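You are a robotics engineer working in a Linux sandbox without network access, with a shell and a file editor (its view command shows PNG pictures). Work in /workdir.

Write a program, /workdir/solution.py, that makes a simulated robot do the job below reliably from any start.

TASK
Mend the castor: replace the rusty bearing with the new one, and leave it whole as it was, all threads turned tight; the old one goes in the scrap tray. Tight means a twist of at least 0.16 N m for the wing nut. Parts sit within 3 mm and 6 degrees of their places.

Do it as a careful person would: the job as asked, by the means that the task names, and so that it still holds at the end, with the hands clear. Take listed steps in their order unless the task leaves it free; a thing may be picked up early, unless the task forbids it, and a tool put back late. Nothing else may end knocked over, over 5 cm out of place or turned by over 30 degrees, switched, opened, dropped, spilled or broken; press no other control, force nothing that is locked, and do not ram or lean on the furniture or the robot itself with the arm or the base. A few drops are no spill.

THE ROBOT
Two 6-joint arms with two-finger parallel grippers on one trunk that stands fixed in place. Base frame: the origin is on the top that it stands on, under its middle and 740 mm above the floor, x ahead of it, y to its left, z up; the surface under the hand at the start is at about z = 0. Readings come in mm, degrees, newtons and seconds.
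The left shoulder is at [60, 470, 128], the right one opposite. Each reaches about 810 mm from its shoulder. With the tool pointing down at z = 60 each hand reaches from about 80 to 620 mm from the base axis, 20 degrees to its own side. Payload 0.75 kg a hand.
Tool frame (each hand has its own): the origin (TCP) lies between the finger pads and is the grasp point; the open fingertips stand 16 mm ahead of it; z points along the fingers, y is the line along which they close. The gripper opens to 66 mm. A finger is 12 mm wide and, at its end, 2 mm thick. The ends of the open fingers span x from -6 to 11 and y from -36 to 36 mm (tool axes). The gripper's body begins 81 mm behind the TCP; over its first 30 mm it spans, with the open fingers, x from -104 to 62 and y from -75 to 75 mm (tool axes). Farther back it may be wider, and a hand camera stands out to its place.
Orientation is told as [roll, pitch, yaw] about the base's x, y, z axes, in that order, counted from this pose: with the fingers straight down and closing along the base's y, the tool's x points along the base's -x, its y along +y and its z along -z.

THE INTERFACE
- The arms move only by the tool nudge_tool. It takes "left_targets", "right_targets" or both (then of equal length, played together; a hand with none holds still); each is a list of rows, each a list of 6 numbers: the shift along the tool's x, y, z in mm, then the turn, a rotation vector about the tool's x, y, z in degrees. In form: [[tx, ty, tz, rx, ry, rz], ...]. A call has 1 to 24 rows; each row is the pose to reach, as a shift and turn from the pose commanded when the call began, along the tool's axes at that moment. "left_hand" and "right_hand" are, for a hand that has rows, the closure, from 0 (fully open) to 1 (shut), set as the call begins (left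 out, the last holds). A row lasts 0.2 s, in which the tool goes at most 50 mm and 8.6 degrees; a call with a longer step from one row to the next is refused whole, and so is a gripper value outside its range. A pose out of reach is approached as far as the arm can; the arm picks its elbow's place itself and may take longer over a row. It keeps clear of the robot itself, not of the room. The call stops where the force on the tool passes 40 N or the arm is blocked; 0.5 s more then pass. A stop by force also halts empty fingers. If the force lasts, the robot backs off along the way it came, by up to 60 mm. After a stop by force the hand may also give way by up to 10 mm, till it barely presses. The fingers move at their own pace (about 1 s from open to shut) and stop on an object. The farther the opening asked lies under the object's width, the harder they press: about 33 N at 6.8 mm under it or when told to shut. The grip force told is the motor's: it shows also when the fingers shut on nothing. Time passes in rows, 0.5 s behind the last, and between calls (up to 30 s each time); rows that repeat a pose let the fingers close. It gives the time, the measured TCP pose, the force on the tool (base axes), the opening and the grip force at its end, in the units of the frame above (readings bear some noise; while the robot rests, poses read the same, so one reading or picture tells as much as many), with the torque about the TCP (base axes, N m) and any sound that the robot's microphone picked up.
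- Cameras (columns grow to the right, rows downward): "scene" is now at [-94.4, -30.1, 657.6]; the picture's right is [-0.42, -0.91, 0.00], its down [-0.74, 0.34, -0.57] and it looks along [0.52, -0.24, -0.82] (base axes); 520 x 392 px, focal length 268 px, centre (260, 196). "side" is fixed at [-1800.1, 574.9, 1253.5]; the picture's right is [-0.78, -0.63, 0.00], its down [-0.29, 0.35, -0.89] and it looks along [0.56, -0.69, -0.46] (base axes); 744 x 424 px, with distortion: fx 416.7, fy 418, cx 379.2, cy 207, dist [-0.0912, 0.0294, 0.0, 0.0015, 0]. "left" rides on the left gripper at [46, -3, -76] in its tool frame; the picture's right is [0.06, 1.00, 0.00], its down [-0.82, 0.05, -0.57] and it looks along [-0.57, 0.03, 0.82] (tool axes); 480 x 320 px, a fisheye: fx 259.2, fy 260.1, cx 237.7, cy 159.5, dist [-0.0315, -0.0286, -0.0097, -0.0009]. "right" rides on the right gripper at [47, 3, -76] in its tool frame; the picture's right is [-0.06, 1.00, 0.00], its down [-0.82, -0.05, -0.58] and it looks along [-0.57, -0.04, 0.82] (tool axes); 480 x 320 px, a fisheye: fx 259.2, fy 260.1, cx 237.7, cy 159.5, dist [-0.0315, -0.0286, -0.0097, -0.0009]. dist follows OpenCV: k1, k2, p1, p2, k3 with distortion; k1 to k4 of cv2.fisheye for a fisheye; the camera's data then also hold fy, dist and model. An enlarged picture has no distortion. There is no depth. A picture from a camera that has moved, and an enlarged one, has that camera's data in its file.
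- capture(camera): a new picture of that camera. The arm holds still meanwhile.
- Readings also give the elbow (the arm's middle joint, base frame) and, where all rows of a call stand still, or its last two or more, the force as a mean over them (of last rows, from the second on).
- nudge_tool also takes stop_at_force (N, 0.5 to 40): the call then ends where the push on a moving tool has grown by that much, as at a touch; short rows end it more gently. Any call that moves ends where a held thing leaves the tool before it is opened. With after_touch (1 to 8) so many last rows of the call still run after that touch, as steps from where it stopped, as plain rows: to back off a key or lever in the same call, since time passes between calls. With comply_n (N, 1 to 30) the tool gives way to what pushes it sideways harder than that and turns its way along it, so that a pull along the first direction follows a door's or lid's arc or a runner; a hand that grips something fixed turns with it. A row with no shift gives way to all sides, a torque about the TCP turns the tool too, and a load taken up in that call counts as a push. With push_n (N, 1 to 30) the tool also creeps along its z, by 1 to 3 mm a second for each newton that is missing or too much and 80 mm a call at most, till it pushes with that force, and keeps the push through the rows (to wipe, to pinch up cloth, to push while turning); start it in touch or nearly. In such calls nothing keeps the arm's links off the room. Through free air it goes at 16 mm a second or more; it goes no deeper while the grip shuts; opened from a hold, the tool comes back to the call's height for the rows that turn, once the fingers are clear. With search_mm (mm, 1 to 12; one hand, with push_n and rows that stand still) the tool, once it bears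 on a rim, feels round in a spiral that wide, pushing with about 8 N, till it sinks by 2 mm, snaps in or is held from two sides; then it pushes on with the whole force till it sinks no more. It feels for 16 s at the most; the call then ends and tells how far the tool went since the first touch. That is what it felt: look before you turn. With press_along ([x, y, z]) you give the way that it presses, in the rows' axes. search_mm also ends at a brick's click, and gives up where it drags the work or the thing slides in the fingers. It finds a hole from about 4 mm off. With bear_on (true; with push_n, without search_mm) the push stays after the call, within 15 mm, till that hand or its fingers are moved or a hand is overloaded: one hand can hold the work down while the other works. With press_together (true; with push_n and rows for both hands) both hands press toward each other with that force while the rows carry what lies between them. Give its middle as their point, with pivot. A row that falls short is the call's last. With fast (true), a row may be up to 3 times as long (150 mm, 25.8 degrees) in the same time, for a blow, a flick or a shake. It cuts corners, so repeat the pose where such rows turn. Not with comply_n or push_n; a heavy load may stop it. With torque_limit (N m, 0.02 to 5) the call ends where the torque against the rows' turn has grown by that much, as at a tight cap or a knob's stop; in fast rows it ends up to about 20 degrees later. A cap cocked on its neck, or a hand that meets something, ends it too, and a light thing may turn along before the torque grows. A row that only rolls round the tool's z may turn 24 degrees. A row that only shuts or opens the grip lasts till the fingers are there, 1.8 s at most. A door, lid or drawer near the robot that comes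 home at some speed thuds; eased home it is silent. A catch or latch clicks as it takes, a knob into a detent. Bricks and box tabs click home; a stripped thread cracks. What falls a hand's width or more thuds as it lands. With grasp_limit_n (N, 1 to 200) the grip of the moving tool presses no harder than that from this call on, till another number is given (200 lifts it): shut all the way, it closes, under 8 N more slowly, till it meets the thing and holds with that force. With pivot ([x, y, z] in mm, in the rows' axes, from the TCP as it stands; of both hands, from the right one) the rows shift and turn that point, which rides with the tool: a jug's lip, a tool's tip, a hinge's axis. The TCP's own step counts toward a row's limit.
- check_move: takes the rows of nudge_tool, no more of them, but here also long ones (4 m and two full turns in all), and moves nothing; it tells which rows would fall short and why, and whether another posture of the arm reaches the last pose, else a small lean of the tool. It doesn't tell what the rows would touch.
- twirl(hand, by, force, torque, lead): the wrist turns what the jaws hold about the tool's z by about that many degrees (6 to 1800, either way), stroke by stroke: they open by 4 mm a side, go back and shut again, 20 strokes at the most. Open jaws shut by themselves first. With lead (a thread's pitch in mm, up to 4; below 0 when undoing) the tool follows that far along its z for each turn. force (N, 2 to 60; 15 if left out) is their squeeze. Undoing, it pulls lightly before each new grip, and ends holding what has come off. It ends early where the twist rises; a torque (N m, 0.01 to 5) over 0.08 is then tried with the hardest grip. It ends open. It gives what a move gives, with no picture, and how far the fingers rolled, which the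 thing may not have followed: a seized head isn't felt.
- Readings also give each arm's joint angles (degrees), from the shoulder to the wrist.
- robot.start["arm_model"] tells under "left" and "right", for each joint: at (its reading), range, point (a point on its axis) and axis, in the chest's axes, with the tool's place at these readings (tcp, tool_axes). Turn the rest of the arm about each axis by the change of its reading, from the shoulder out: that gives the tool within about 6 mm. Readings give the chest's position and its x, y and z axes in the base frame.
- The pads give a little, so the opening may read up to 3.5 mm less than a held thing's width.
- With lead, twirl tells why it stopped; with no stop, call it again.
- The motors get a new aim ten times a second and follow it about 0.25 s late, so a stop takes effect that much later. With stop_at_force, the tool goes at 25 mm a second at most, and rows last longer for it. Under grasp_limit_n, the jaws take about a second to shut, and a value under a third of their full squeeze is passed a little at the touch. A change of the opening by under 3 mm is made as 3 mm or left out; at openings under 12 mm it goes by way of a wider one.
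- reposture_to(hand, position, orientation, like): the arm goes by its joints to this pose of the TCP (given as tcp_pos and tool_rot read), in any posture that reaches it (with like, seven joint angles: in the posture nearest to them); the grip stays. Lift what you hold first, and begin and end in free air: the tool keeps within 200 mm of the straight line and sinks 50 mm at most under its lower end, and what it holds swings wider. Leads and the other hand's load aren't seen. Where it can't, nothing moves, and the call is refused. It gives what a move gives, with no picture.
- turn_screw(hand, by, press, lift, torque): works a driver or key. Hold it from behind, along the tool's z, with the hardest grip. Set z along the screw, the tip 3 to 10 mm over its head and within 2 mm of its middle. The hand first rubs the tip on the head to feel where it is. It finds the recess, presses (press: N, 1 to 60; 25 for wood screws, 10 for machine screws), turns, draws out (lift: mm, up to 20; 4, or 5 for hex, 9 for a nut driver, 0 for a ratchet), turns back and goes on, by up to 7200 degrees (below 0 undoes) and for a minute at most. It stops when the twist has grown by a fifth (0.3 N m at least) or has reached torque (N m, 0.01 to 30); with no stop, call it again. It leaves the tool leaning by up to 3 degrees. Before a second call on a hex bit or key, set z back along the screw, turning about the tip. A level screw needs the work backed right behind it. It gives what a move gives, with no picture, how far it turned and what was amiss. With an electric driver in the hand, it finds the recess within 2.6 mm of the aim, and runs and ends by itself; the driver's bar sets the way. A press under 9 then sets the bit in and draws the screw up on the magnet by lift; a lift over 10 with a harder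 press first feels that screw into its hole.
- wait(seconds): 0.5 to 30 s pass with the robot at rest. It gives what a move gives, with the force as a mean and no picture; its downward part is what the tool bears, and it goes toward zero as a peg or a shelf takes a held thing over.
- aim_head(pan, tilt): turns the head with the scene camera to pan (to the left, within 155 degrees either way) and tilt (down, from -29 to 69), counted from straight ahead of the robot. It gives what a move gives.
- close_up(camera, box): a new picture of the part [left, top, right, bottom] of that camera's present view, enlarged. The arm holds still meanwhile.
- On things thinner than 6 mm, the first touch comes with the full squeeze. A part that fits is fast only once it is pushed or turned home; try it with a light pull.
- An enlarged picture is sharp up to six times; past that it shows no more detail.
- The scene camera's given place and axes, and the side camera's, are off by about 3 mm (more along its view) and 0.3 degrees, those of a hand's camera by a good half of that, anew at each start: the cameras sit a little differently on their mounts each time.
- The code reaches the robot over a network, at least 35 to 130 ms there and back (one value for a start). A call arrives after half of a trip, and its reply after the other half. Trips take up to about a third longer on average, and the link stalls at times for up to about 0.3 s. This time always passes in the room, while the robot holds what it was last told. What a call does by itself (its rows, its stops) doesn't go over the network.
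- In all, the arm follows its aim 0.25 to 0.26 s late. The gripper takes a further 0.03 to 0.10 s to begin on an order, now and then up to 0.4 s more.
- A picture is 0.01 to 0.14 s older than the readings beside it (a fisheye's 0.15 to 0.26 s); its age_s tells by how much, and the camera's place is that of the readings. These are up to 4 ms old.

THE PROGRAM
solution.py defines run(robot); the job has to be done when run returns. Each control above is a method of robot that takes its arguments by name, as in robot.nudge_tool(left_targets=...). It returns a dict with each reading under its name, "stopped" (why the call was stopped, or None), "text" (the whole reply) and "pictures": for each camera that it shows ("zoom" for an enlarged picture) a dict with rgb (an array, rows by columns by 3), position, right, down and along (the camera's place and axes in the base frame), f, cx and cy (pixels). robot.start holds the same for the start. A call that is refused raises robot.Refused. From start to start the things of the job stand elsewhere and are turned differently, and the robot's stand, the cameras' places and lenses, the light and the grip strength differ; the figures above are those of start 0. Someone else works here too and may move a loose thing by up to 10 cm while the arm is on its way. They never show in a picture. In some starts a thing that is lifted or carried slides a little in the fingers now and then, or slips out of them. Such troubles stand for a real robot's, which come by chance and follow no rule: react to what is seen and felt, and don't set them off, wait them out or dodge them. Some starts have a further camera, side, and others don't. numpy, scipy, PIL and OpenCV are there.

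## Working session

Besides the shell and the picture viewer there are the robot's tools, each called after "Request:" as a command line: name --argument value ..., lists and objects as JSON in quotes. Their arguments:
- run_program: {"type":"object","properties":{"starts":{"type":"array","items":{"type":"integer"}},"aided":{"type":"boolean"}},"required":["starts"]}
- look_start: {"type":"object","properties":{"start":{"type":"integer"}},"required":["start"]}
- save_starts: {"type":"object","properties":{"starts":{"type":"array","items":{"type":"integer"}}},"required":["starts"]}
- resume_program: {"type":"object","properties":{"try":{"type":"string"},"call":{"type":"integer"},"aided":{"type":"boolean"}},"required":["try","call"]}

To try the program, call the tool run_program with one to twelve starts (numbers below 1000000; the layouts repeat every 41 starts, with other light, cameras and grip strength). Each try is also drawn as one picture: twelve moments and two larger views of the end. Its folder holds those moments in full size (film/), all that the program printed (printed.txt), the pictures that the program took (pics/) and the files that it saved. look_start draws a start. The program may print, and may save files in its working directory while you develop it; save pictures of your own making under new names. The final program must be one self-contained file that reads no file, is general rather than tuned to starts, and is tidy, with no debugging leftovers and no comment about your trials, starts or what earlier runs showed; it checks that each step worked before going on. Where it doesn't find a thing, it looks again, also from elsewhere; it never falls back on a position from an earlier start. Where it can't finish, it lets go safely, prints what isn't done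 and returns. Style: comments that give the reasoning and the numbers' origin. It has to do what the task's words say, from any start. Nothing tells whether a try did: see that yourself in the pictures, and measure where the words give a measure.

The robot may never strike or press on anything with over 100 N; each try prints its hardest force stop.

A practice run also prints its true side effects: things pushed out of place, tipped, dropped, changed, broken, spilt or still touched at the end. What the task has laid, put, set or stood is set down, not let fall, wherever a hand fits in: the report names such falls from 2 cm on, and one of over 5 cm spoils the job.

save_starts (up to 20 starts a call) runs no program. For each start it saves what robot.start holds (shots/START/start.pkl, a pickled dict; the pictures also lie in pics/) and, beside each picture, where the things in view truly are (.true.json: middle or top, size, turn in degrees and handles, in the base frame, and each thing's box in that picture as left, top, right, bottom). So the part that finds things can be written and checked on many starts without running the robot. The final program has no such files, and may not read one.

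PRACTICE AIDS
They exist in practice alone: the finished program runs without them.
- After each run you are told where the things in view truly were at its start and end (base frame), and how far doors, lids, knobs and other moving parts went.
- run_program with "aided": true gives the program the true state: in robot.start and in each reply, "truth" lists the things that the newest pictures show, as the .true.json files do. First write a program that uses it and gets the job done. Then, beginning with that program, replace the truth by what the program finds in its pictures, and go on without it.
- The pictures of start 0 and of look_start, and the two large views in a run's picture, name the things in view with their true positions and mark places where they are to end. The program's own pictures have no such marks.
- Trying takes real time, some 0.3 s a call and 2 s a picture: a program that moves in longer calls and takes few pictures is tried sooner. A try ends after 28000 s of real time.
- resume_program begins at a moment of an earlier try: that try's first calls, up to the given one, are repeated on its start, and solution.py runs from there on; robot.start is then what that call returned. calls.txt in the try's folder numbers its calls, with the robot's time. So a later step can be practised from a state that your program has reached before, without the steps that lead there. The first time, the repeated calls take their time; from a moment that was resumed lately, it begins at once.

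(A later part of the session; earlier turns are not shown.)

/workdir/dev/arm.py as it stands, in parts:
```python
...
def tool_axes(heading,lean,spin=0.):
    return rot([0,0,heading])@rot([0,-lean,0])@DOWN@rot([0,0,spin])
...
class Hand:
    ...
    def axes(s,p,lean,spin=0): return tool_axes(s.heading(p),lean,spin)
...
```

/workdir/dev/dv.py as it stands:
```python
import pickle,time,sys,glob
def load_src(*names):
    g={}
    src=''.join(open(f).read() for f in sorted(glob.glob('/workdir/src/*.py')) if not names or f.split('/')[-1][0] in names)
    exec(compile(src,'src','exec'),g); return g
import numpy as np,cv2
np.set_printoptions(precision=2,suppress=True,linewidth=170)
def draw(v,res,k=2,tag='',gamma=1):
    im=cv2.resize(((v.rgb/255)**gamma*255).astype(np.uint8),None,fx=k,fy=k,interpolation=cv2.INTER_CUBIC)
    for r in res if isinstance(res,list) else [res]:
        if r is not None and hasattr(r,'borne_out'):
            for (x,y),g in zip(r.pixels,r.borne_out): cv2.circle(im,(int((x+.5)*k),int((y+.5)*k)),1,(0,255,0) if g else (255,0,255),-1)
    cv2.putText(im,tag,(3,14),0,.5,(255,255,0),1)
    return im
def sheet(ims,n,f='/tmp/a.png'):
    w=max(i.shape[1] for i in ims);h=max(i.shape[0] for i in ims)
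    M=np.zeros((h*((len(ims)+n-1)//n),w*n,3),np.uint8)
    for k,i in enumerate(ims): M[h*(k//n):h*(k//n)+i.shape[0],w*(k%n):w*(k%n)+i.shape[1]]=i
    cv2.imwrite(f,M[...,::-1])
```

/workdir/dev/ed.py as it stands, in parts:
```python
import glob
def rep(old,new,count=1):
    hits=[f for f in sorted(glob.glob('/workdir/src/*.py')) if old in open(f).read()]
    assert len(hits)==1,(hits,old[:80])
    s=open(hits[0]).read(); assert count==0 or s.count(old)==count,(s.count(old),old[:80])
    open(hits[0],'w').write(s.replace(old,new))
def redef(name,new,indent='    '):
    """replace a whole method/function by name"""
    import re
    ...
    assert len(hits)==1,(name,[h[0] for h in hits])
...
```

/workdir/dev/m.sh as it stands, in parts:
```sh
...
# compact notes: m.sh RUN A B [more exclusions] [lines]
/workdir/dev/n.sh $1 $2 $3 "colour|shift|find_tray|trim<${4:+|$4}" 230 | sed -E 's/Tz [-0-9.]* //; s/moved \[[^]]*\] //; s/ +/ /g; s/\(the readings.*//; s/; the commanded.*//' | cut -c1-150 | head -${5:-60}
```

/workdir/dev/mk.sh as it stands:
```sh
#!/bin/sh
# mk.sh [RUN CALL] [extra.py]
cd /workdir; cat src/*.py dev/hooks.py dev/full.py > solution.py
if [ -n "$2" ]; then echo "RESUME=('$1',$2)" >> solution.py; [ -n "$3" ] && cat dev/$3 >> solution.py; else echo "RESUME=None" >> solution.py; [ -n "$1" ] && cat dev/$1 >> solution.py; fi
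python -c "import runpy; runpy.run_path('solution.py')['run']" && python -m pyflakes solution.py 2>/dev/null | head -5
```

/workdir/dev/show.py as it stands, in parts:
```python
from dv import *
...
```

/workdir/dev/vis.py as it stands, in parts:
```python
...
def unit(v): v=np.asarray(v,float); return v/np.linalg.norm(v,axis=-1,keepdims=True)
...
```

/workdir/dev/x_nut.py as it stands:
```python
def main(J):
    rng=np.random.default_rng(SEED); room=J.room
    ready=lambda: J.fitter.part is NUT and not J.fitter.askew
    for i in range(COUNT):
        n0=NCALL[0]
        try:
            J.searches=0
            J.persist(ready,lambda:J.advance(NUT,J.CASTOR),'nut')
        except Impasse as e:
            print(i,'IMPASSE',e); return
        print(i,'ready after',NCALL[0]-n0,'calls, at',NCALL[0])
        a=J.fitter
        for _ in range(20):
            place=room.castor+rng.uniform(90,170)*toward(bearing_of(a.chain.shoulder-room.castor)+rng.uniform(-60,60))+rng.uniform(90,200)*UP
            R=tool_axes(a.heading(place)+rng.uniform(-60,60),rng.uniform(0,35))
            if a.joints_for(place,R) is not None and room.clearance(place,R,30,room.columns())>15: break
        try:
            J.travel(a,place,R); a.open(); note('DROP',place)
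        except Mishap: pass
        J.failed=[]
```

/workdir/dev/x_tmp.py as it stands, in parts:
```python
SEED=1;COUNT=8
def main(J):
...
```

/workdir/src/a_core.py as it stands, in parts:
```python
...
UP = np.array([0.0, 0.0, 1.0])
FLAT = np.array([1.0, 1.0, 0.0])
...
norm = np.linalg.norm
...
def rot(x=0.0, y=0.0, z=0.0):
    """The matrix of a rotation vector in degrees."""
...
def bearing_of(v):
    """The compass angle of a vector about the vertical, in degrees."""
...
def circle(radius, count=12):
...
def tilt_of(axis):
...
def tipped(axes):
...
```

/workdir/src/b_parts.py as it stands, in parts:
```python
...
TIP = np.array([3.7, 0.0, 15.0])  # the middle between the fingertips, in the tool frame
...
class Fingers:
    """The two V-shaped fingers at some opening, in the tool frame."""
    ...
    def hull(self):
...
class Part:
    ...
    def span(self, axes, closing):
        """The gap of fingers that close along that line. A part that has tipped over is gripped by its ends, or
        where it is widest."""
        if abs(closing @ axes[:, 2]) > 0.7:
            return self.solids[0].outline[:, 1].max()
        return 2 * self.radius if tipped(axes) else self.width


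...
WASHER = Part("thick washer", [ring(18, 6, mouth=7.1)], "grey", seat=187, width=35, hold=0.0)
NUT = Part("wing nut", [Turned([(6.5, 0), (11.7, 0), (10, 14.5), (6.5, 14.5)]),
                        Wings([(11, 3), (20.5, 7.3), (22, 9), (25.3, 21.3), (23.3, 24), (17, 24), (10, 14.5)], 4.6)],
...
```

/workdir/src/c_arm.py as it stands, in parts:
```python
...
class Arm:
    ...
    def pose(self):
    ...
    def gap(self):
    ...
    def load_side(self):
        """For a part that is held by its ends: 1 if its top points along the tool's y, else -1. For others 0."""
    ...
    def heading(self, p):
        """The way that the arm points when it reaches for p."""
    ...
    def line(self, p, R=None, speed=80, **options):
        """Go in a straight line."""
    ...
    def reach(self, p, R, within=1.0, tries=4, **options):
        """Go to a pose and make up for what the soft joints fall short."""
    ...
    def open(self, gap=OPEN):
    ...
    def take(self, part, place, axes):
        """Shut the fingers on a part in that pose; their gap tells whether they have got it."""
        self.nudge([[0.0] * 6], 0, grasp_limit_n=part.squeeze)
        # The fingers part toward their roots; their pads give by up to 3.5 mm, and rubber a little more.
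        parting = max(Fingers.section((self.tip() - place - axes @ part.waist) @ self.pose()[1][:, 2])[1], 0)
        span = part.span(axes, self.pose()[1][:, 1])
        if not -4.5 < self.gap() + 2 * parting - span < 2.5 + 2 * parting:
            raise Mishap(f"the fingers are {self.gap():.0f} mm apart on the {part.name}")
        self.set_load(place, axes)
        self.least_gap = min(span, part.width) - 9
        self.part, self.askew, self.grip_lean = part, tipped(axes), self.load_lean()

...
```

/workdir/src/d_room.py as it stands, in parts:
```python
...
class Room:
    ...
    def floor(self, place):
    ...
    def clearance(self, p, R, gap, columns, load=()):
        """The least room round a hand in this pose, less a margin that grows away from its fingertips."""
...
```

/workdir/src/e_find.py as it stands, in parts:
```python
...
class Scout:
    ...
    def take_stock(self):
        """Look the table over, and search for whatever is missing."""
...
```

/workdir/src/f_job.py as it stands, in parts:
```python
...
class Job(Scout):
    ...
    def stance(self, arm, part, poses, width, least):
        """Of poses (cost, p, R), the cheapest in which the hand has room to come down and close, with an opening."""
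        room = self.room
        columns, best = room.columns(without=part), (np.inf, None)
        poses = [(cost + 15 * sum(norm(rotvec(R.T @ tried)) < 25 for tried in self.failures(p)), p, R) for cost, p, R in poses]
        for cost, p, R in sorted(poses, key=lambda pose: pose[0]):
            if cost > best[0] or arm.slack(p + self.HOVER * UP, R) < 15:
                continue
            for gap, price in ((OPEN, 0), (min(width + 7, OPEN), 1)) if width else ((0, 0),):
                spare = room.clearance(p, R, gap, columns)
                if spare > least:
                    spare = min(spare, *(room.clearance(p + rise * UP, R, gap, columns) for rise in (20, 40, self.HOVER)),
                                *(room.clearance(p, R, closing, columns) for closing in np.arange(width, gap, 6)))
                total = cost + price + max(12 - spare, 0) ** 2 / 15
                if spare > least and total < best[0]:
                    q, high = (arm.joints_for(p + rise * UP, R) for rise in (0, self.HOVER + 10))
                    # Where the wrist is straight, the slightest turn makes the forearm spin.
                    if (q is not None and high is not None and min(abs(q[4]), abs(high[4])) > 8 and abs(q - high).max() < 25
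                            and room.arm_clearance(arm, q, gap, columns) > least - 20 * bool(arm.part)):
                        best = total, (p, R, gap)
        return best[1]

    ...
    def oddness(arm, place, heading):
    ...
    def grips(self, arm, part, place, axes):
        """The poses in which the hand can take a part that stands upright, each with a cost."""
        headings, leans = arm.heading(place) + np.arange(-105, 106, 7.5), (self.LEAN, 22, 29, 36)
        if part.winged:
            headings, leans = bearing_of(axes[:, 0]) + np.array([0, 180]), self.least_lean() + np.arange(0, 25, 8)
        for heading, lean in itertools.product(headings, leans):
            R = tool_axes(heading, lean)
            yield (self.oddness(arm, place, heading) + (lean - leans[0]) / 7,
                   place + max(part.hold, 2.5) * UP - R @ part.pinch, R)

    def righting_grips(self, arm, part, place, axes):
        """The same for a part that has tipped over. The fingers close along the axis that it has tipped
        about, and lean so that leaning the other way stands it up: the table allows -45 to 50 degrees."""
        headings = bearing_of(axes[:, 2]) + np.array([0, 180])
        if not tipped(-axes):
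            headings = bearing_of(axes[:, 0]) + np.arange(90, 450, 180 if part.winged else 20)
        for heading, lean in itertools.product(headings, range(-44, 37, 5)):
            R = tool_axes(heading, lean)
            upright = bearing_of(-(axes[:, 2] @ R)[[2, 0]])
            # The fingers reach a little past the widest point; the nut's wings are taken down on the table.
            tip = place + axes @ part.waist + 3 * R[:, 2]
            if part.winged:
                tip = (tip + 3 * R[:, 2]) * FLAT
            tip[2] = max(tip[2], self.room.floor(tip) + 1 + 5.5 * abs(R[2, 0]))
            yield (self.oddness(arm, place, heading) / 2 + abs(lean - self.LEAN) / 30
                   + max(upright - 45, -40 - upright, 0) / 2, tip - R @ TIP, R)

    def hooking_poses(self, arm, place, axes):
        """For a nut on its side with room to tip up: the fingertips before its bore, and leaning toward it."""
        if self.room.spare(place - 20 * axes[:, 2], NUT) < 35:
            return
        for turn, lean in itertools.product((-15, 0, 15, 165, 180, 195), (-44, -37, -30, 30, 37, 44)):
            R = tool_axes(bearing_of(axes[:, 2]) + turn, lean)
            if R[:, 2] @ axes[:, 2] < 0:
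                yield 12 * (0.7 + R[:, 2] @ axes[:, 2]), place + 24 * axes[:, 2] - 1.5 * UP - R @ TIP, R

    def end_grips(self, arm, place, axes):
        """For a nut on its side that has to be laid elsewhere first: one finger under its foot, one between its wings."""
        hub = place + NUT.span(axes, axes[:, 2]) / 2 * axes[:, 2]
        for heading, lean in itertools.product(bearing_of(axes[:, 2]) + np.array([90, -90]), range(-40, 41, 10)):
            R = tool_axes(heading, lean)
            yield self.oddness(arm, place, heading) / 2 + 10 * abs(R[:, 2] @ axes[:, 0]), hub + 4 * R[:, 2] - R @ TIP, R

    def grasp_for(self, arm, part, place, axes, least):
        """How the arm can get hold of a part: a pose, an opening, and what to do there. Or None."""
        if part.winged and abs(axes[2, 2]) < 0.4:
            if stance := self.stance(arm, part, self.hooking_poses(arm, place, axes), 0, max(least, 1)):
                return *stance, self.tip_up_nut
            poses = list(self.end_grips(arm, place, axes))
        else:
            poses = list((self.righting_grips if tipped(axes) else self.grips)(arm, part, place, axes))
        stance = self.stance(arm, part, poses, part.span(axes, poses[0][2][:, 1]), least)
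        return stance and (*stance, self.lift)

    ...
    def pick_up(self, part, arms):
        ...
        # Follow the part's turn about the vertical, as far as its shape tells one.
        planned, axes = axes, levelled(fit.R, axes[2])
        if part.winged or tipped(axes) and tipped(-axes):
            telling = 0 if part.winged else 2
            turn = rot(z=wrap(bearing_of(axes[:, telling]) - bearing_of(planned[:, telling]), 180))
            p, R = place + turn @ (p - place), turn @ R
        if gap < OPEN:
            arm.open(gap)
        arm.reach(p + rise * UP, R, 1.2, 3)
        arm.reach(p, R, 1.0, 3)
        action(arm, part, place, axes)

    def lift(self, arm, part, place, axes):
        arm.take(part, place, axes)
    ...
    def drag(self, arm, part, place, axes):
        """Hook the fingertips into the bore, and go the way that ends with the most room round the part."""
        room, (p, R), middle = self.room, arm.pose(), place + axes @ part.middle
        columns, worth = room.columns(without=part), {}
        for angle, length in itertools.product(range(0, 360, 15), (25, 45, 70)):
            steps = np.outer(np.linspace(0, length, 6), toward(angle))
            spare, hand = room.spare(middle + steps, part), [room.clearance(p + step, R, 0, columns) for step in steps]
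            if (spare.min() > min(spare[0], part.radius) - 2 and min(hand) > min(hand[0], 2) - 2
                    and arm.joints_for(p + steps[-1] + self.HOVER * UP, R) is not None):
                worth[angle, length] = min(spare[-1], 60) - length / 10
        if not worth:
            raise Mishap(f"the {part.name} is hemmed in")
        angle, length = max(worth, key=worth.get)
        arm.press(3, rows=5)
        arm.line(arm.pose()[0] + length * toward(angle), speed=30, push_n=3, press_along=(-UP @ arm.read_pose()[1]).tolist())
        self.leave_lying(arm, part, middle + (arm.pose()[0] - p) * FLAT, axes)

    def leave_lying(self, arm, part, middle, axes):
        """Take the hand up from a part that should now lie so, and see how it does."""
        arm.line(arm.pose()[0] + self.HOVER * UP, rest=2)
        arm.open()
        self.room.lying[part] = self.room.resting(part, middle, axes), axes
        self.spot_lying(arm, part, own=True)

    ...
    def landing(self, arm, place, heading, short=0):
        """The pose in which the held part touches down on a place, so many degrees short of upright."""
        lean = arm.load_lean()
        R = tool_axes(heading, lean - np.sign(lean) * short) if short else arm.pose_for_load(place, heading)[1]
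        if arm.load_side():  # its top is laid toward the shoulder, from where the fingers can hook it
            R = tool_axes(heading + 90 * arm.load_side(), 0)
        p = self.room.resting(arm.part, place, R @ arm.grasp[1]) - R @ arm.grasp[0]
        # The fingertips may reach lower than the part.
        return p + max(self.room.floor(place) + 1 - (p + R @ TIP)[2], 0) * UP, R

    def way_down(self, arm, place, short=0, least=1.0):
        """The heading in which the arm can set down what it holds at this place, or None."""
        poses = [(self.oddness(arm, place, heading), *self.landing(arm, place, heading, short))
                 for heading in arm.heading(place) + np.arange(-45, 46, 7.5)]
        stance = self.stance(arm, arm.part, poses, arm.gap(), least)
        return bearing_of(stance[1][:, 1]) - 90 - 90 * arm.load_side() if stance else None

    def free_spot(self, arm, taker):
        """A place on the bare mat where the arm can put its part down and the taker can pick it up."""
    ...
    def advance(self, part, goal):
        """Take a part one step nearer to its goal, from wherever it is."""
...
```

```bash
cd /workdir; grep -E "STEP|MISHAP|DROP|take<|tip_up_nut [0-9]|line<drag|fit [0-9]+ spot_lying" runs/078_start225/notes.txt | sed -E 's/ cpu.*//; s/Tz [-0-9.]* //; s/moved \[[^]]*\] //; s/F \[[^]]*\] //; s/wing nut //; s/ +/ /g; s/-> on the castor//' | cut -c1-150 | head -120
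```

```text
[588] == STEP lying  t 917
[591] fit 0 spot_lying<pick_up q 0.67 p [ 388.4 -158. 1.3] tilt 0.6 yaw -23 TRUE [386.0, -160.0, 12.0] 0.00 157.00 0
[603] l line<drag 7 tip [ 371.2 -150.2 16.7] gap 0.00 j7 4 3
[606] fit 2 spot_lying<leave_lying q 0.28 p [ 371.4 -153.9 1.7] tilt 0.6 yaw -23 TRUE [365.0, -144.0, 12.0] 0.00 161.00 0
[606] fit 2 spot_lying<leave_lying q 0.70 p [ 364.3 -143.3 -0.5] tilt 1.3 yaw -18 TRUE [365.0, -144.0, 12.0] 0.00 161.00 0
[606] fit 2 spot_lying<leave_lying q 0.73 p [ 364.3 -143.3 -0.4] tilt 1.4 yaw -18 TRUE [365.0, -144.0, 12.0] 0.00 161.00 0
[606] == STEP lying  t 946
[611] fit 3 spot_lying<pick_up q 0.65 p [ 369.2 -132.6 6.1] tilt 1.6 yaw -15 TRUE [365.0, -144.0, 12.0] 0.00 161.00 0
[619] r take<lift 1 tip [ 361.1 -141.7 4.3] gap 22.10 j7 86 
[620] == STEP held  t 972
[630] fit 6 spot_lying<leave_lying q 0.69 p [159.4 20. 1.8] tilt 1.0 yaw 74 TRUE [164.0, 7.0, 12.0] 0.00 -111.00 0
[630] == STEP lying  t 989
[635] fit 7 spot_lying<pick_up q 0.64 p [157.7 10.6 -2.2] tilt 0.7 yaw 70 TRUE [164.0, 7.0, 12.0] 0.00 -111.00 0
[635] fit 7 spot_lying<pick_up q 0.65 p [157.4 9.2 -4.4] tilt 1.8 yaw 69 TRUE [164.0, 7.0, 12.0] 0.00 -111.00 0
[635] fit 7 spot_lying<pick_up q 0.62 p [157.1 8.7 -5.5] tilt 1.4 yaw 70 TRUE [164.0, 7.0, 12.0] 0.00 -111.00 0
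[635] fit 7 spot_lying<pick_up q 0.64 p [156.8 8.5 -6.1] tilt 1.6 yaw 71 TRUE [164.0, 7.0, 12.0] 0.00 -111.00 0
[635] fit 7 spot_lying<pick_up q 0.66 p [157. 8.5 -6. ] tilt 1.5 yaw 69 TRUE [164.0, 7.0, 12.0] 0.00 -111.00 0
[645] l take<lift 1 tip [160.7 25.8 3.8] gap 22.10 j7 -35 
[649] DROP [267.3 61.7 105.9]
[649] == STEP lost  t 1028
[654] == STEP lying  t 1034
[659] fit 12 spot_lying<pick_up q 0.19 p [323.4 79.4 -0.9] tilt 0.5 yaw 84 TRUE [327.0, 74.0, 12.0] 0.00 -98.00 0
[659] fit 12 spot_lying<pick_up q 0.72 p [322.8 96.9 -1.7] tilt 1.7 yaw 81 TRUE [327.0, 74.0, 12.0] 0.00 -98.00 0
[659] fit 12 spot_lying<pick_up q 0.73 p [322.5 97.1 -1.3] tilt 2.2 yaw 81 TRUE [327.0, 74.0, 12.0] 0.00 -98.00 0
[659] !! MISHAP the has moved spot_lying<pick_up<advance<persist
[659] == STEP lying  t 1054
[663] fit 13 spot_lying<pick_up q 0.21 p [323.8 96.5 -1.6] tilt 0.3 yaw 87 TRUE [327.0, 74.0, 12.0] 0.00 -98.00 0
[663] fit 13 spot_lying<pick_up q 0.74 p [326.9 82.1 5.9] tilt 0.9 yaw 84 TRUE [327.0, 74.0, 12.0] 0.00 -98.00 0
[663] fit 13 spot_lying<pick_up q 0.72 p [327. 81.4 5.2] tilt 1.3 yaw 84 TRUE [327.0, 74.0, 12.0] 0.00 -98.00 0
[674] l line<drag 12 tip [295.2 112.7 13.8] gap 0.00 j7 -72 3
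[677] fit 15 spot_lying<leave_lying q 0.69 p [288. 115.5 0.2] tilt 0.6 yaw 84 TRUE [291.0, 93.0, 12.0] 0.00 -98.00 0
[677] == STEP lying  t 1086
[679] fit 16 spot_lying<pick_up q 0.68 p [286.8 114. -0.7] tilt 1.4 yaw 84 TRUE [291.0, 93.0, 12.0] 0.00 -98.00 0
[688] l take<lift 1 tip [291.2 120.7 4.7] gap 22.20 j7 -70 
[691] DROP [276. 94. 135.]
[691] == STEP lost  t 1107
[696] == STEP lying  t 1113
[698] fit 21 spot_lying<pick_up q 0.46 p [211.6 163.2 -0.3] tilt 0.6 yaw 14 TRUE [212.0, 159.0, 12.0] 0.00 -168.00 0
[698] fit 21 spot_lying<pick_up q 0.51 p [212.3 163.3 -2.7] tilt 3.0 yaw 13 TRUE [212.0, 159.0, 12.0] 0.00 -168.00 0
[698] fit 21 spot_lying<pick_up q 0.50 p [212.4 163.4 -2.9] tilt 3.4 yaw 13 TRUE [212.0, 159.0, 12.0] 0.00 -168.00 0
[698] fit 21 spot_lying<pick_up q 0.52 p [212.4 163.4 -2.9] tilt 3.7 yaw 13 TRUE [212.0, 159.0, 12.0] 0.00 -168.00 0
[698] fit 21 spot_lying<pick_up q 0.73 p [206.5 162.1 -0.3] tilt 0.2 yaw 13 TRUE [212.0, 159.0, 12.0] 0.00 -168.00 0
[698] fit 21 spot_lying<pick_up q 0.72 p [206.5 162.1 -0.2] tilt 0.3 yaw 13 TRUE [212.0, 159.0, 12.0] 0.00 -168.00 0
[707] l take<lift 1 tip [204.5 160.9 3.7] gap 22.10 j7 82 
[710] DROP [291.8 178.1 126.3]
[710] == STEP lost  t 1139
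[760] == STEP lying  t 1289
[763] fit 60 spot_lying<pick_up q 0.09 p [390. 157.6 18.9] tilt 131.7 yaw 39 TRUE [396.0, 144.0, 11.0] -8.00 23.00 121
[763] fit 60 spot_lying<pick_up q 0.52 p [373.5 159.6 13.4] tilt 133.1 yaw 36 TRUE [396.0, 144.0, 11.0] -8.00 23.00 121
[763] fit 60 spot_lying<pick_up q 0.55 p [373.6 159.2 13. ] tilt 133.6 yaw 36 TRUE [396.0, 144.0, 11.0] -8.00 23.00 121
[763] !! MISHAP the isn't where it lay spot_lying<pick_up<advance<persist
[763] == STEP lost  t 1303
[821] !! MISHAP the isn't on the stem gauge<find_again<advance<persist
[822] == STEP lost  t 1514
[877] !! MISHAP the isn't on the stem gauge<find_again<advance<persist
[878] == STEP lost  t 1713
[935] !! MISHAP the isn't on the stem gauge<find_again<advance<persist
[936] == STEP lost  t 1917
[968] == STEP lying  t 2020
[972] fit 207 spot_lying<pick_up q 0.12 p [391.7 157.8 18.8] tilt 132.1 yaw 30 TRUE [396.0, 144.0, 11.0] -8.00 23.00 121
[972] fit 207 spot_lying<pick_up q 0.50 p [395.5 171.8 -0.3] tilt 133.3 yaw 25 TRUE [396.0, 144.0, 11.0] -8.00 23.00 121
[972] fit 207 spot_lying<pick_up q 0.71 p [386.7 174. 10.9] tilt 128.4 yaw 24 TRUE [396.0, 144.0, 11.0] -8.00 23.00 121
[972] fit 207 spot_lying<pick_up q 0.72 p [386.3 174.1 11.6] tilt 127.5 yaw 25 TRUE [396.0, 144.0, 11.0] -8.00 23.00 121
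[972] !! MISHAP the has moved spot_lying<pick_up<advance<persist
[972] == STEP lying  t 2038
[975] fit 208 spot_lying<pick_up q 0.43 p [388.3 163.7 24.9] tilt 132.1 yaw 26 TRUE [396.0, 144.0, 11.0] -8.00 23.00 121
[975] fit 208 spot_lying<pick_up q 0.85 p [391.1 158.3 22.6] tilt 126.3 yaw 26 TRUE [396.0, 144.0, 11.0] -8.00 23.00 121
[975] fit 208 spot_lying<pick_up q 0.83 p [391.2 158.2 22.4] tilt 126.2 yaw 26 TRUE [396.0, 144.0, 11.0] -8.00 23.00 121
[984] l line<drag 7 tip [405.6 181.2 19.2] gap 0.00 j7 -71 3
[987] fit 210 spot_lying<leave_lying q 0.18 p [399.4 188.5 15.5] tilt 131.8 yaw 31 TRUE [396.0, 142.0, 10.0] -7.00 20.00 133
[987] !! MISHAP the isn't where it lay spot_lying<leave_lying<drag<pick_up
[987] == STEP lost  t 2065
[992] == STEP lying  t 2080
[996] fit 214 spot_lying<pick_up q 0.11 p [388.9 154.3 17.7] tilt 131.6 yaw 18 TRUE [396.0, 142.0, 10.0] -7.00 20.00 133
[996] fit 214 spot_lying<pick_up q 0.55 p [366.5 163.5 11.8] tilt 133.1 yaw 9 TRUE [396.0, 142.0, 10.0] -7.00 20.00 133
[996] fit 214 spot_lying<pick_up q 0.54 p [366.3 163.2 11.4] tilt 133.5 yaw 9 TRUE [396.0, 142.0, 10.0] -7.00 20.00 133
[996] fit 214 spot_lying<pick_up q 0.51 p [367.2 164.1 12.8] tilt 132.2 yaw 18 TRUE [396.0, 142.0, 10.0] -7.00 20.00 133
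[996] !! MISHAP the has moved spot_lying<pick_up<advance<persist
[996] == STEP lying  t 2097
[1001] fit 215 spot_lying<pick_up q 0.16 p [360. 158.1 15.5] tilt 131.6 yaw 178 TRUE [396.0, 142.0, 10.0] -7.00 20.00 133
[1001] !! MISHAP the isn't where it lay spot_lying<pick_up<advance<persist
[1001] == STEP lost  t 2122
[1007] == STEP lying  t 2143
[1010] fit 219 spot_lying<pick_up q 0.71 p [392.4 153. 17.9] tilt 132.0 yaw 21 TRUE [396.0, 142.0, 10.0] -7.00 20.00 133
[1021] l line<drag 12 tip [405.1 188. 8.7] gap 0.00 j7 67 3
[1024] fit 221 spot_lying<leave_lying q 0.03 p [402.7 194.8 17.9] tilt 131.9 yaw 25 TRUE [392.0, 155.0, 11.0] -9.00 18.00 90
[1024] !! MISHAP the has moved spot_lying<leave_lying<drag<pick_up
[1024] == STEP lying  t 2176
[1026] fit 222 spot_lying<pick_up q 0.65 p [386.8 167.6 9.5] tilt 80.6 yaw 18 TRUE [392.0, 155.0, 11.0] -9.00 18.00 90
[1035] l take<lift 1 tip [389.4 160. 8. ] gap 13.70 j7 51 
[1036] == STEP held  t 2199
[1061] == STEP lying  t 2258
[1064] fit 234 spot_lying<pick_up q 0.69 p [268. 66.9 14.5] tilt 91.3 yaw -153 TRUE [266.0, 73.0, 11.0] -9.00 -154.00 90
[1075] l line<tip_up_nut 4 tip [253.2 81.2 2.3] gap 0.00 j7 14 
[1076] l line<tip_up_nut 11 tip [262.3 60.6 10.7] gap 0.00 j7 11 
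[1077] l line<tip_up_nut 9 tip [268.7 47.7 31.3] gap 0.00 j7 8 
[1080] fit 236 spot_lying<leave_lying q 0.16 p [274.5 49.1 1.8] tilt 0.2 yaw -147 TRUE [276.0, 50.0, 11.0] -9.00 -153.00 90
[1080] !! MISHAP the has moved spot_lying<leave_lying<tip_up_nut<pick_up
[1080] == STEP lying  t 2297
[1082] fit 237 spot_lying<pick_up q 0.82 p [271. 30.5 14.5] tilt 93.7 yaw -153 TRUE [276.0, 50.0, 11.0] -9.00 -153.00 90
[1088] l line<tip_up_nut 3 tip [262.6 43. 7.8] gap 0.00 j7 24 
[1089] l line<tip_up_nut 6 tip [270.1 31.6 17.8] gap 0.00 j7 20 
[1090] l line<tip_up_nut 5 tip [276.1 20.9 26.4] gap 0.00 j7 17 
[1093] fit 239 spot_lying<leave_lying q 0.12 p [274.2 19.9 -1.4] tilt 0.4 yaw -152 TRUE [274.0, 34.0, 11.0] -9.00 -155.00 90
[1093] !! MISHAP the has moved spot_lying<leave_lying<tip_up_nut<pick_up
[1093] == STEP lying  t 2321
[1095] fit 240 spot_lying<pick_up q 0.81 p [269.1 12.8 13. ] tilt 97.3 yaw -154 TRUE [274.0, 34.0, 11.0] -9.00 -155.00 90
[1102] l line<tip_up_nut 4 tip [261. 20.3 3.1] gap 0.00 j7 7 
[1103] l line<tip_up_nut 6 tip [266.4 8.4 13.3] gap 0.00 j7 6 
[1104] l line<tip_up_nut 5 tip [271.9 -3.1 22.9] gap 0.00 j7 5 
[1107] fit 242 spot_lying<leave_lying q 0.20 p [269.7 -6.8 1.2] tilt 0.4 yaw -156 TRUE [286.0, 10.0, 11.0] -9.00 -155.00 90
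[1107] !! MISHAP the has moved spot_lying<leave_lying<tip_up_nut<pick_up
[1107] == STEP lying  t 2346
[1109] fit 243 spot_lying<pick_up q 0.78 p [284. -21.4 10.2] tilt 97.1 yaw -153 TRUE [286.0, 10.0, 11.0] -9.00 -155.00 90
[1117] l line<tip_up_nut 4 tip [270.6 -9.4 4. ] gap 0.00 j7 -53 
[1118] l line<tip_up_nut 6 tip [277.7 -22. 13.2] gap 0.00 j7 -45 
[1119] l line<tip_up_nut 5 tip [281.3 -32.1 21.6] gap 0.00 j7 -40 
[1122] fit 245 spot_lying<leave_lying q 0.19 p [288.7 -35.5 -0.2] tilt 0.3 yaw -150 TRUE [295.0, -8.0, 11.0] -9.00 -148.00 90
[1122] !! MISHAP the has moved spot_lying<leave_lying<tip_up_nut<pick_up
[1122] == STEP lying  t 2373
```

```bash
cd /workdir/dev; cat > /tmp/e.py <<'EOF'
from ed import *
redef('hooking_poses','')
redef('tip_up_nut','')
redef('end_grips','''
    def end_grips(self, arm, part, place, axes):
        """The same for the nut on its side, whose wings give no hold: a finger on each end of its hub."""
        axis = axes[:, 2]
        hub, down = place + part.span(axes, axis) / 2 * axis, unit(axis[2] * axis - UP)
        for side, angle in itertools.product((1, -1), range(-40, 41, 10)):
            along = rot(*angle * axis) @ down
            R = np.c_[np.cross(side * axis, along), side * axis, along]
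            # Square to the wings there is the most room between them. The tips go just past the bore's middle.
            yield (self.oddness(arm, place, bearing_of(-R[:, 0])) / 2 + 10 * abs(along @ axes[:, 0]),
                   hub + 2 * down[2] ** 4 * along - R @ TIP, R)
''')
rep("hub + 2 * down[2] ** 4 * along - R @ TIP","hub + (2 if down[2] < -0.9 else -1) * along - R @ TIP")
rep("# Square to the wings there is the most room between them. The tips go just past the bore's middle.","# Square to the wings there is the most room. The tips go to the bore's middle, as the table allows.")
redef('grasp_for','''
    def grasp_for(self, arm, part, place, axes, least):
        """How the arm can get hold of a part: a pose, an opening, and what to do there. Or None."""
        grips = self.righting_grips if tipped(axes) else self.grips
        if part.winged and tilt_of(axes[:, 2]) > 45:
            grips = self.end_grips
        poses = list(grips(arm, part, place, axes))
        stance = self.stance(arm, part, poses, part.span(axes, poses[0][2][:, 1]), least)
        return stance and (*stance, self.lift)
''')
rep('''            headings = bearing_of(axes[:, 0]) + np.arange(90, 450, 180 if part.winged else 20)
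''','''            headings = np.arange(0, 360, 20)
''')
rep('''            # The fingers reach a little past the widest point; the nut's wings are taken down on the table.
            tip = place + axes @ part.waist + 3 * R[:, 2]
            if part.winged:
                tip = (tip + 3 * R[:, 2]) * FLAT
''','''            tip = place + axes @ part.waist + 3 * R[:, 2]  # a little past the widest point
''')
rep('''        grips = self.righting_grips if tipped(axes) else self.grips
        if part.winged and tilt_of(axes[:, 2]) > 45:
            grips = self.end_grips
''','''        grips = self.righting_grips if tipped(axes) else self.grips
        if part.winged:
            if tilt_of(axes[:, 2]) > 145:
                return None  # it stands on its wings, and a drag will topple it
            grips = self.end_grips if tilt_of(axes[:, 2]) > 45 else self.grips
''')
rep('''        """The gap of fingers that close along that line. A part that has tipped over is gripped by its ends, or
        where it is widest."""
''','''        """The gap of fingers that close along that line. A ring that has tipped over is gripped where it is widest."""
''')
rep("return 2 * self.radius if tipped(axes) else self.width","return 2 * self.radius if tipped(axes) and not self.winged else self.width")
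rep("self.least_gap = min(span, part.width) - 9","self.least_gap = span - 9")
rep('''                spare = room.clearance(p, R, gap, columns)
                if spare > least:
''','''                if (p + Fingers(gap).hull()[:, :3] @ R.T)[:, 2].min() < room.floor(p + R @ TIP) - 3:
                    continue
                spare = room.clearance(p, R, gap, columns)
                if spare > least:
''')
rep('''        if arm.load_side():  # its top is laid toward the shoulder, from where the fingers can hook it
            R = tool_axes(heading + 90 * arm.load_side(), 0)
''','''        if arm.load_side():  # as far sideways as the gripper's rail clears the table; the nut's balance is at 39
            R = tool_axes(heading, 48, 90 * arm.load_side())
''')
redef('way_down','''
    def way_down(self, arm, place, short=0, least=1.0):
        """The heading in which the arm can set down what it holds at this place, or None."""
        headings = arm.heading(place) + np.arange(-45, 46, 7.5)
        poses = [(self.oddness(arm, place, heading), *self.landing(arm, place, heading, short)) for heading in headings]
        stance = self.stance(arm, arm.part, poses, arm.gap(), least)
        return stance and next(heading for heading, pose in zip(headings, poses) if pose[2] is stance[1])
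''')
rep('''        arm.line(arm.pose()[0] + self.HOVER * UP, rest=2)
        arm.open()
        return self.take_stock()''','''        arm.line(arm.pose()[0] - 40 * arm.pose()[1][:, 2] * FLAT + 4 * UP, speed=40)  # a finger may be under it
        arm.line(arm.pose()[0] + self.HOVER * UP, rest=2)
        arm.open()
        return self.take_stock()''')
rep('''        if part.winged:
            guesses += [(rot(x=90) @ rot(z=spin), 6) for spin in (-16, 16)]  # rolled till a wing touches
        elif len({room.floor(spot + aside) for aside in circle(part.radius)}) > 1:
            guesses.append((rot(x=18), 6))  # leaning on the plate or the tray
''','''        if part.winged:
            guesses += [(rot(x=90) @ rot(z=spin), 6) for spin in (-16, 16)]  # rolled till a wing touches
        if len({room.floor(spot + aside) for aside in circle(part.radius + 5)}) > 1:  # it may lean on the plate or the tray
            guesses += [(rot(x=tilt), 6) for tilt in ((18, 70, 115) if part.winged else (18,))]
''')
EOF
PYTHONPATH=$PYTHONPATH:. python /tmp/e.py; cd ..; grep -n "shorts\|38 degrees" src/f_job.py; sed -i 's/SEED=1;COUNT=8/SEED=2;COUNT=5/' dev/x_tmp.py; dev/mk.sh 078_start225 1061 x_tmp.py
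```

```text
231:        # If the hand can't lean far enough to stand a part up, the nut settles by itself from 38 degrees,
234:        shorts = [short for short in (0, 10, 20, 30, 38, 74, *part.rests) if -46 < lean - np.sign(lean) * short < 67]
235:        for short, (least, count) in itertools.product(shorts, ((10, 60), (2, 300))):
```

```bash
cd /workdir/dev; cat > /tmp/e.py <<'EOF'
from ed import *
rep('''        arm.reach(p + rise * UP, R, 1.2, 3)
        arm.reach(p, R, 1.0, 3)
''','''        arm.reach(p + rise * UP, R, 1.2, 3)
        if abs(R[2, 1]) > 0.2:  # the lower finger has to get under the part
            arm.reach(p - 20 * R[:, 2], R, 1.5, 3)
        arm.reach(p, R, 1.0, 3)
''')
EOF
PYTHONPATH=$PYTHONPATH:. python /tmp/e.py; cd ..; sed -i 's/SEED=2;COUNT=5/SEED=2;COUNT=1/' dev/x_tmp.py; dev/mk.sh 078_start225 1061 x_tmp.py
cat > dev/s.sh <<'EOF'
#!/bin/sh
# s.sh RUN [lines] : story of the steps
grep -E "STEP|MISHAP|DROP|take<|line<drag|fit [0-9]+ spot_lying|open<set_down" /workdir/runs/$1*/notes.txt | tac | awk '{k=$1 $2 $3} $2!="fit"||k!=last {print} {last=k}' | tac | sed -E 's/ cpu.*//; s/Tz [-0-9.]* //; s/moved \[[^]]*\] //; s/F \[[^]]*\] //; s/ +/ /g; s/-> on the castor//; s/\.0([],])/\1/g; s/\.00//g; s/<advance.*//' | cut -c1-150 | head -${2:-60}
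EOF
chmod +x dev/s.sh
```

```text
(no output)
```

Request:
resume_program --try "078_start225" --call 1061 --aided true

```text
start 225: the program ran to its end; ended at 2414 s after 95 calls; force stops 0; side effects: none; picture: runs/079_start225/film.png
truly, at the start (base frame, mm): new bearing middle [183.0, -54.0, 5.0], turned 91.0 degrees; top race middle [400.0, 70.0, 141.0], turned -90.0 degrees; dust cover middle [400.0, 70.0, 151.0], turned -90.0 degrees; steel sleeve middle [400.0, 70.0, 172.0], turned -90.0 degrees; red bumper middle [400.0, 70.0, 168.0], turned -90.0 degrees; thick washer middle [400.0, 70.0, 190.0], turned -90.0 degrees; wing nut middle [400.0, 70.0, 206.0], turned -90.0 degrees; rusty bearing middle [400.0, 70.0, 133.0], turned -90.0 degrees; castor scrap top [380.0, -230.0, 4.0], turned -90.0 degrees; rupee tile middle [285.0, 515.0, 29.0], turned -90.0 degrees; letter o tile middle [370.0, 515.0, 29.0], turned -90.0 degrees; letter y tile middle [285.0, 585.0, 29.0], turned -90.0 degrees; figure nine tile middle [370.0, 585.0, 29.0], turned -90.0 degrees; tile stand middle [370.0, 585.0, 8.0], turned -90.0 degrees; letter p tile middle [285.0, 655.0, 29.0], turned -90.0 degrees; figure one tile middle [455.0, 585.0, 29.0], turned -90.0 degrees
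truly, at the end (base frame, mm): new bearing middle [400.0, 69.0, 133.0], turned 116.0 degrees; top race middle [399.0, 70.0, 141.0], turned -92.0 degrees; dust cover middle [399.0, 70.0, 151.0], turned -92.0 degrees; red bumper middle [399.0, 70.0, 168.0], turned -91.0 degrees; thick washer middle [400.0, 70.0, 190.0], turned -82.0 degrees; wing nut middle [311.0, 310.0, 10.0], turned -40.0 degrees; rusty bearing middle [387.0, -234.0, 9.0], turned 104.0 degrees; castor scrap top [386.0, -233.0, 4.0], turned -90.0 degrees; scrap tray middle [386.0, -233.0, 14.0], turned -90.0 degrees; letter o tile middle [370.0, 515.0, 29.0], turned -90.0 degrees; rupee tile middle [285.0, 515.0, 29.0], turned -90.0 degrees; green pump head middle [327.0, -660.0, 14.0], turned -90.0 degrees; figure nine tile middle [370.0, 585.0, 29.0], turned -90.0 degrees; leaflet middle [615.0, -183.0, 133.0], turned -83.0 degrees; valve ball middle [460.0, -650.0, 44.0], turned -90.0 degrees; tile stand middle [370.0, 585.0, 8.0], turned -90.0 degrees
nut: the wing nut isn't where it lay
nut: the wing nut has moved
0 ready after 93 calls, at 1154
left [('wing nut', 'on the castor')] calls 1156 pics 19 real 169 cpu 26
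```

```bash
cd /workdir; dev/s.sh 079; cd dev; python show.py 079_start225 '#' 5 0.6
```

```text
[1061] == STEP wing nut lying  t 2228
[1067] fit 0 spot_lying<pick_up wing nut q 0 p [264.6 59.9 12.6] tilt 92.9 yaw -154 TRUE [331, 64, 11] -9 93 90
[1067] !! MISHAP the wing nut isn't where it lay spot_lying<pick_up
[1067] == STEP wing nut lost  t 2246
[1074] == STEP wing nut lying  t 2260
[1079] fit 4 spot_lying<pick_up wing nut q 0.68 p [316.6 84.4 7.9] tilt 90.5 yaw 92 TRUE [331, 64, 11] -9 93 90
[1091] l line<drag 12 tip [288.5 64.3 14.1] gap 0 j7 -78 3
[1094] fit 6 spot_lying<leave_lying wing nut q 0.14 p [279.6 69.5 12.2] tilt 91.7 yaw 92 TRUE [312, 62, 12] 0 71 0
[1094] == STEP wing nut lying  t 2307
[1098] fit 7 spot_lying<pick_up wing nut q 0.66 p [308. 48.5 11.1] tilt 0.9 yaw 74 TRUE [312, 62, 12] 0 71 0
[1105] l line<drag 7 tip [299.8 67.2 13.5] gap 0 j7 10 3
[1108] fit 9 spot_lying<leave_lying wing nut q 0.68 p [287.8 70.6 -2.4] tilt 1.4 yaw 70 TRUE [292, 70, 12] 0 70 0
[1108] == STEP wing nut lying  t 2341
[1110] fit 10 spot_lying<pick_up wing nut q 0.67 p [282.6 70. -1.7] tilt 1.4 yaw 69 TRUE [292, 70, 12] 0 70 0
[1120] l line<drag 7 tip [284.2 88.5 13.5] gap 0 j7 78 3
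[1123] fit 12 spot_lying<leave_lying wing nut q 0.77 p [281.2 94.6 0.2] tilt 0.5 yaw 65 TRUE [283, 95, 12] 0 65 0
[1123] == STEP wing nut lying  t 2363
[1125] fit 13 spot_lying<pick_up wing nut q 0.72 p [285.2 95.7 -0.9] tilt 0.3 yaw 66 TRUE [283, 95, 12] 0 65 0
[1136] l line<drag 7 tip [283.8 108.2 14.5] gap 0 j7 -5 3
[1139] fit 15 spot_lying<leave_lying wing nut q 0.71 p [282. 115. -1.1] tilt 1.1 yaw 64 TRUE [284, 116, 12] 0 64 0
[1139] == STEP wing nut lying  t 2386
[1141] fit 16 spot_lying<pick_up wing nut q 0.78 p [277.4 135.8 -1.7] tilt 1.8 yaw 65 TRUE [284, 116, 12] 0 64 0
[1141] !! MISHAP the wing nut has moved spot_lying<pick_up
[1141] == STEP wing nut lying  t 2390
[1143] fit 17 spot_lying<pick_up wing nut q 0.68 p [281.3 137.7 -2.1] tilt 0.9 yaw 66 TRUE [284, 116, 12] 0 64 0
[1153] l take<lift 1 tip [271.4 139.9 5.8] gap 22.10 j7 -108 
[1156] DROP [367.1 178.2 179.6]
```

View /tmp/a.png

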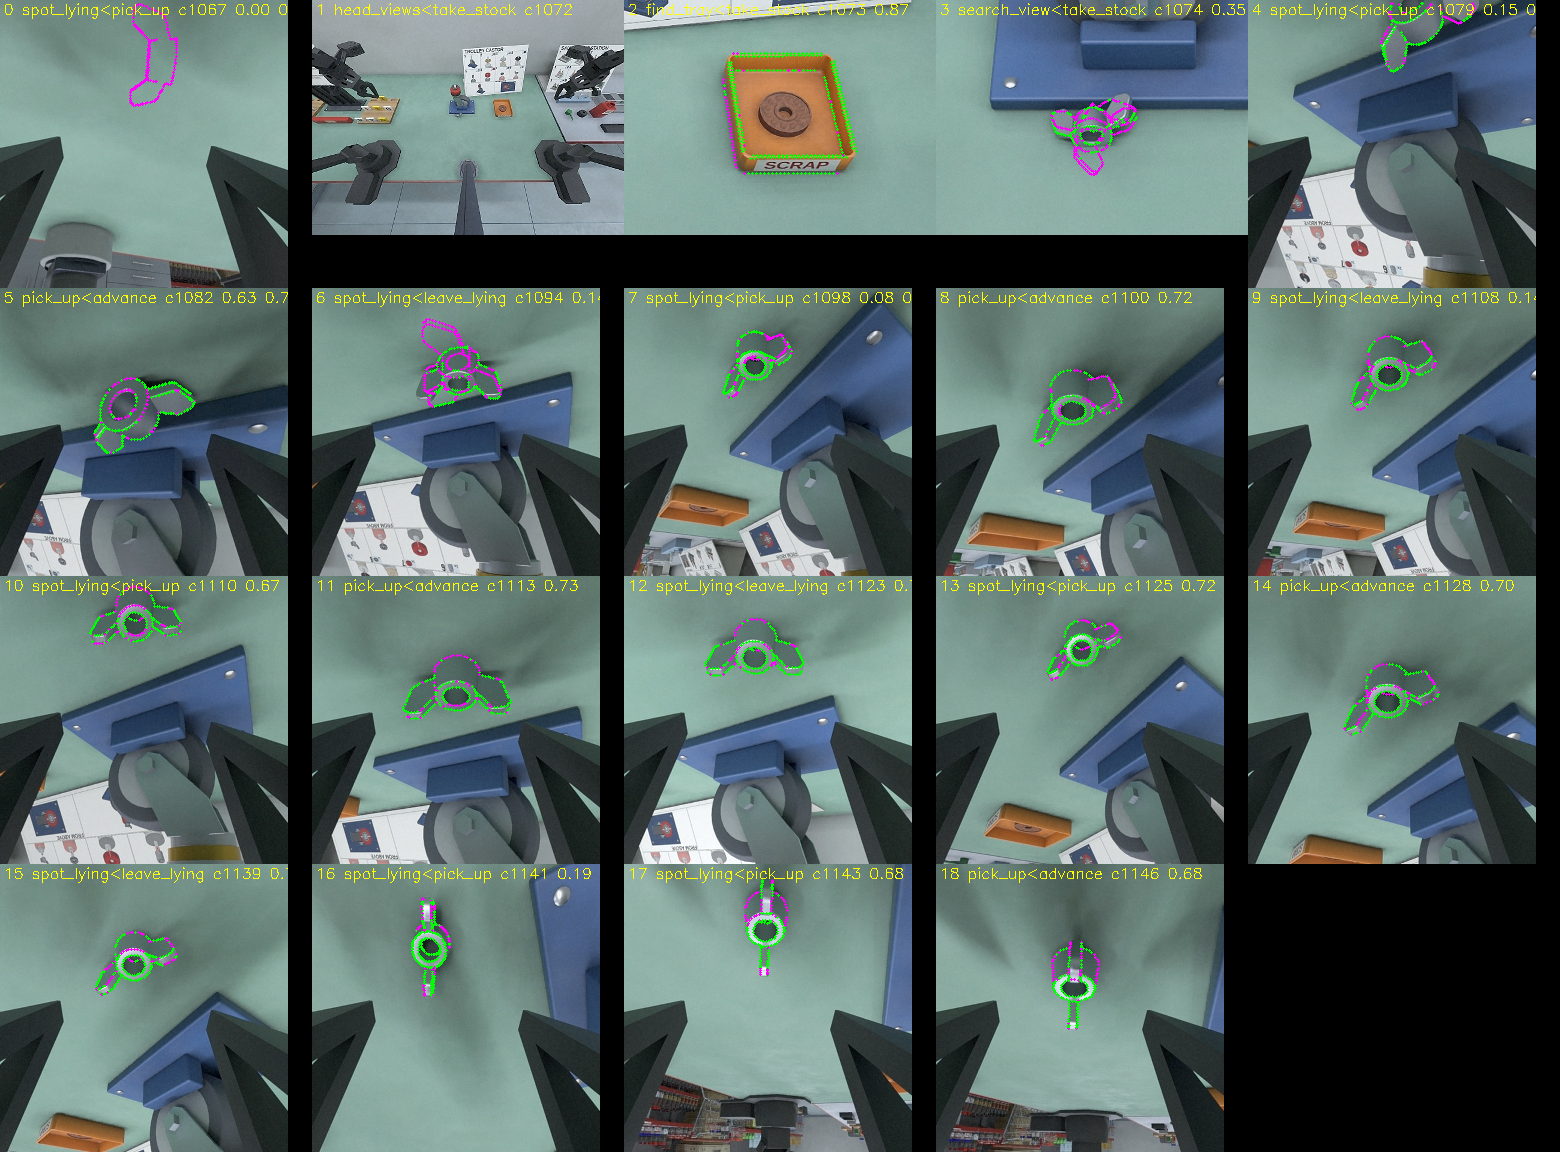

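```bash
cd /workdir/dev; cat > /tmp/e.py <<'EOF'
from ed import *
rep('''                worth[angle, length] = min(spare[-1], 60) - length / 10
''','''                # The castor is tall enough to be in the way of the gripper's body, too.
                worth[angle, length] = min(spare[-1], 60) + min(norm(middle + steps[-1] - room.castor), 170) / 2 - length / 10
''')
EOF
PYTHONPATH=$PYTHONPATH:. python /tmp/e.py; sed -i 's/rng.uniform(0,35)/rng.uniform(35,62)/; s/rng.uniform(90,170)/rng.uniform(120,190)/' x_nut.py; (echo "SEED=3;COUNT=7"; cat x_nut.py) > x_tmp.py; cd ..; dev/mk.sh 073_start225 588 x_tmp.py
```

```text
(no output)
```

Request:
resume_program --try "073_start225" --call 588 --aided true

```text
start 225: the program ran to its end; ended at 1725 s after 416 calls; force stops 0; side effects: none; picture: runs/080_start225/film.png
truly, at the start (base frame, mm): new bearing middle [183.0, -54.0, 5.0], turned 91.0 degrees; top race middle [400.0, 70.0, 141.0], turned -90.0 degrees; dust cover middle [400.0, 70.0, 151.0], turned -90.0 degrees; steel sleeve middle [400.0, 70.0, 172.0], turned -90.0 degrees; red bumper middle [400.0, 70.0, 168.0], turned -90.0 degrees; thick washer middle [400.0, 70.0, 190.0], turned -90.0 degrees; wing nut middle [400.0, 70.0, 206.0], turned -90.0 degrees; rusty bearing middle [400.0, 70.0, 133.0], turned -90.0 degrees; castor scrap top [380.0, -230.0, 4.0], turned -90.0 degrees; rupee tile middle [285.0, 515.0, 29.0], turned -90.0 degrees; letter o tile middle [370.0, 515.0, 29.0], turned -90.0 degrees; letter y tile middle [285.0, 585.0, 29.0], turned -90.0 degrees; figure nine tile middle [370.0, 585.0, 29.0], turned -90.0 degrees; tile stand middle [370.0, 585.0, 8.0], turned -90.0 degrees; letter p tile middle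 [285.0, 655.0, 29.0], turned -90.0 degrees; figure one tile middle [455.0, 585.0, 29.0], turned -90.0 degrees
truly, at the end (base frame, mm): new bearing middle [400.0, 69.0, 133.0], turned 116.0 degrees; top race middle [399.0, 70.0, 141.0], turned -92.0 degrees; dust cover middle [399.0, 70.0, 151.0], turned -92.0 degrees; steel sleeve middle [400.0, 70.0, 172.0], turned -70.0 degrees; red bumper middle [399.0, 70.0, 168.0], turned -91.0 degrees; thick washer middle [400.0, 70.0, 190.0], turned -82.0 degrees; wing nut middle [608.0, 219.0, 12.0], turned -146.0 degrees; rusty bearing middle [387.0, -234.0, 9.0], turned 104.0 degrees; castor scrap top [386.0, -233.0, 4.0], turned -90.0 degrees; letter o tile middle [370.0, 515.0, 29.0], turned -90.0 degrees; rupee tile middle [285.0, 515.0, 29.0], turned -90.0 degrees; scrap tray middle [386.0, -233.0, 14.0], turned -90.0 degrees; figure one tile middle [455.0, 585.0, 29.0], turned -90.0 degrees; figure nine tile middle [370.0, 585.0, 29.0], turned -90.0 degrees; tile stand middle [370.0, 585.0, 8.0], turned -90.0 degrees; green pump head middle [327.0, -660.0, 14.0], turned -90.0 degrees
0 ready after 56 calls, at 644
1 ready after 44 calls, at 691
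2 ready after 52 calls, at 745
3 ready after 51 calls, at 799
4 ready after 26 calls, at 830
5 ready after 53 calls, at 887
nut: the wing nut has moved
nut: stopped in row 1 (left hand): the held thing left the tool; the commanded pose is now the measured one
nut: the fingers are 3 mm apart on the wing nut
6 ready after 106 calls, at 999
left [('wing nut', 'on the castor')] calls 1004 pics 85 real 838 cpu 112
```

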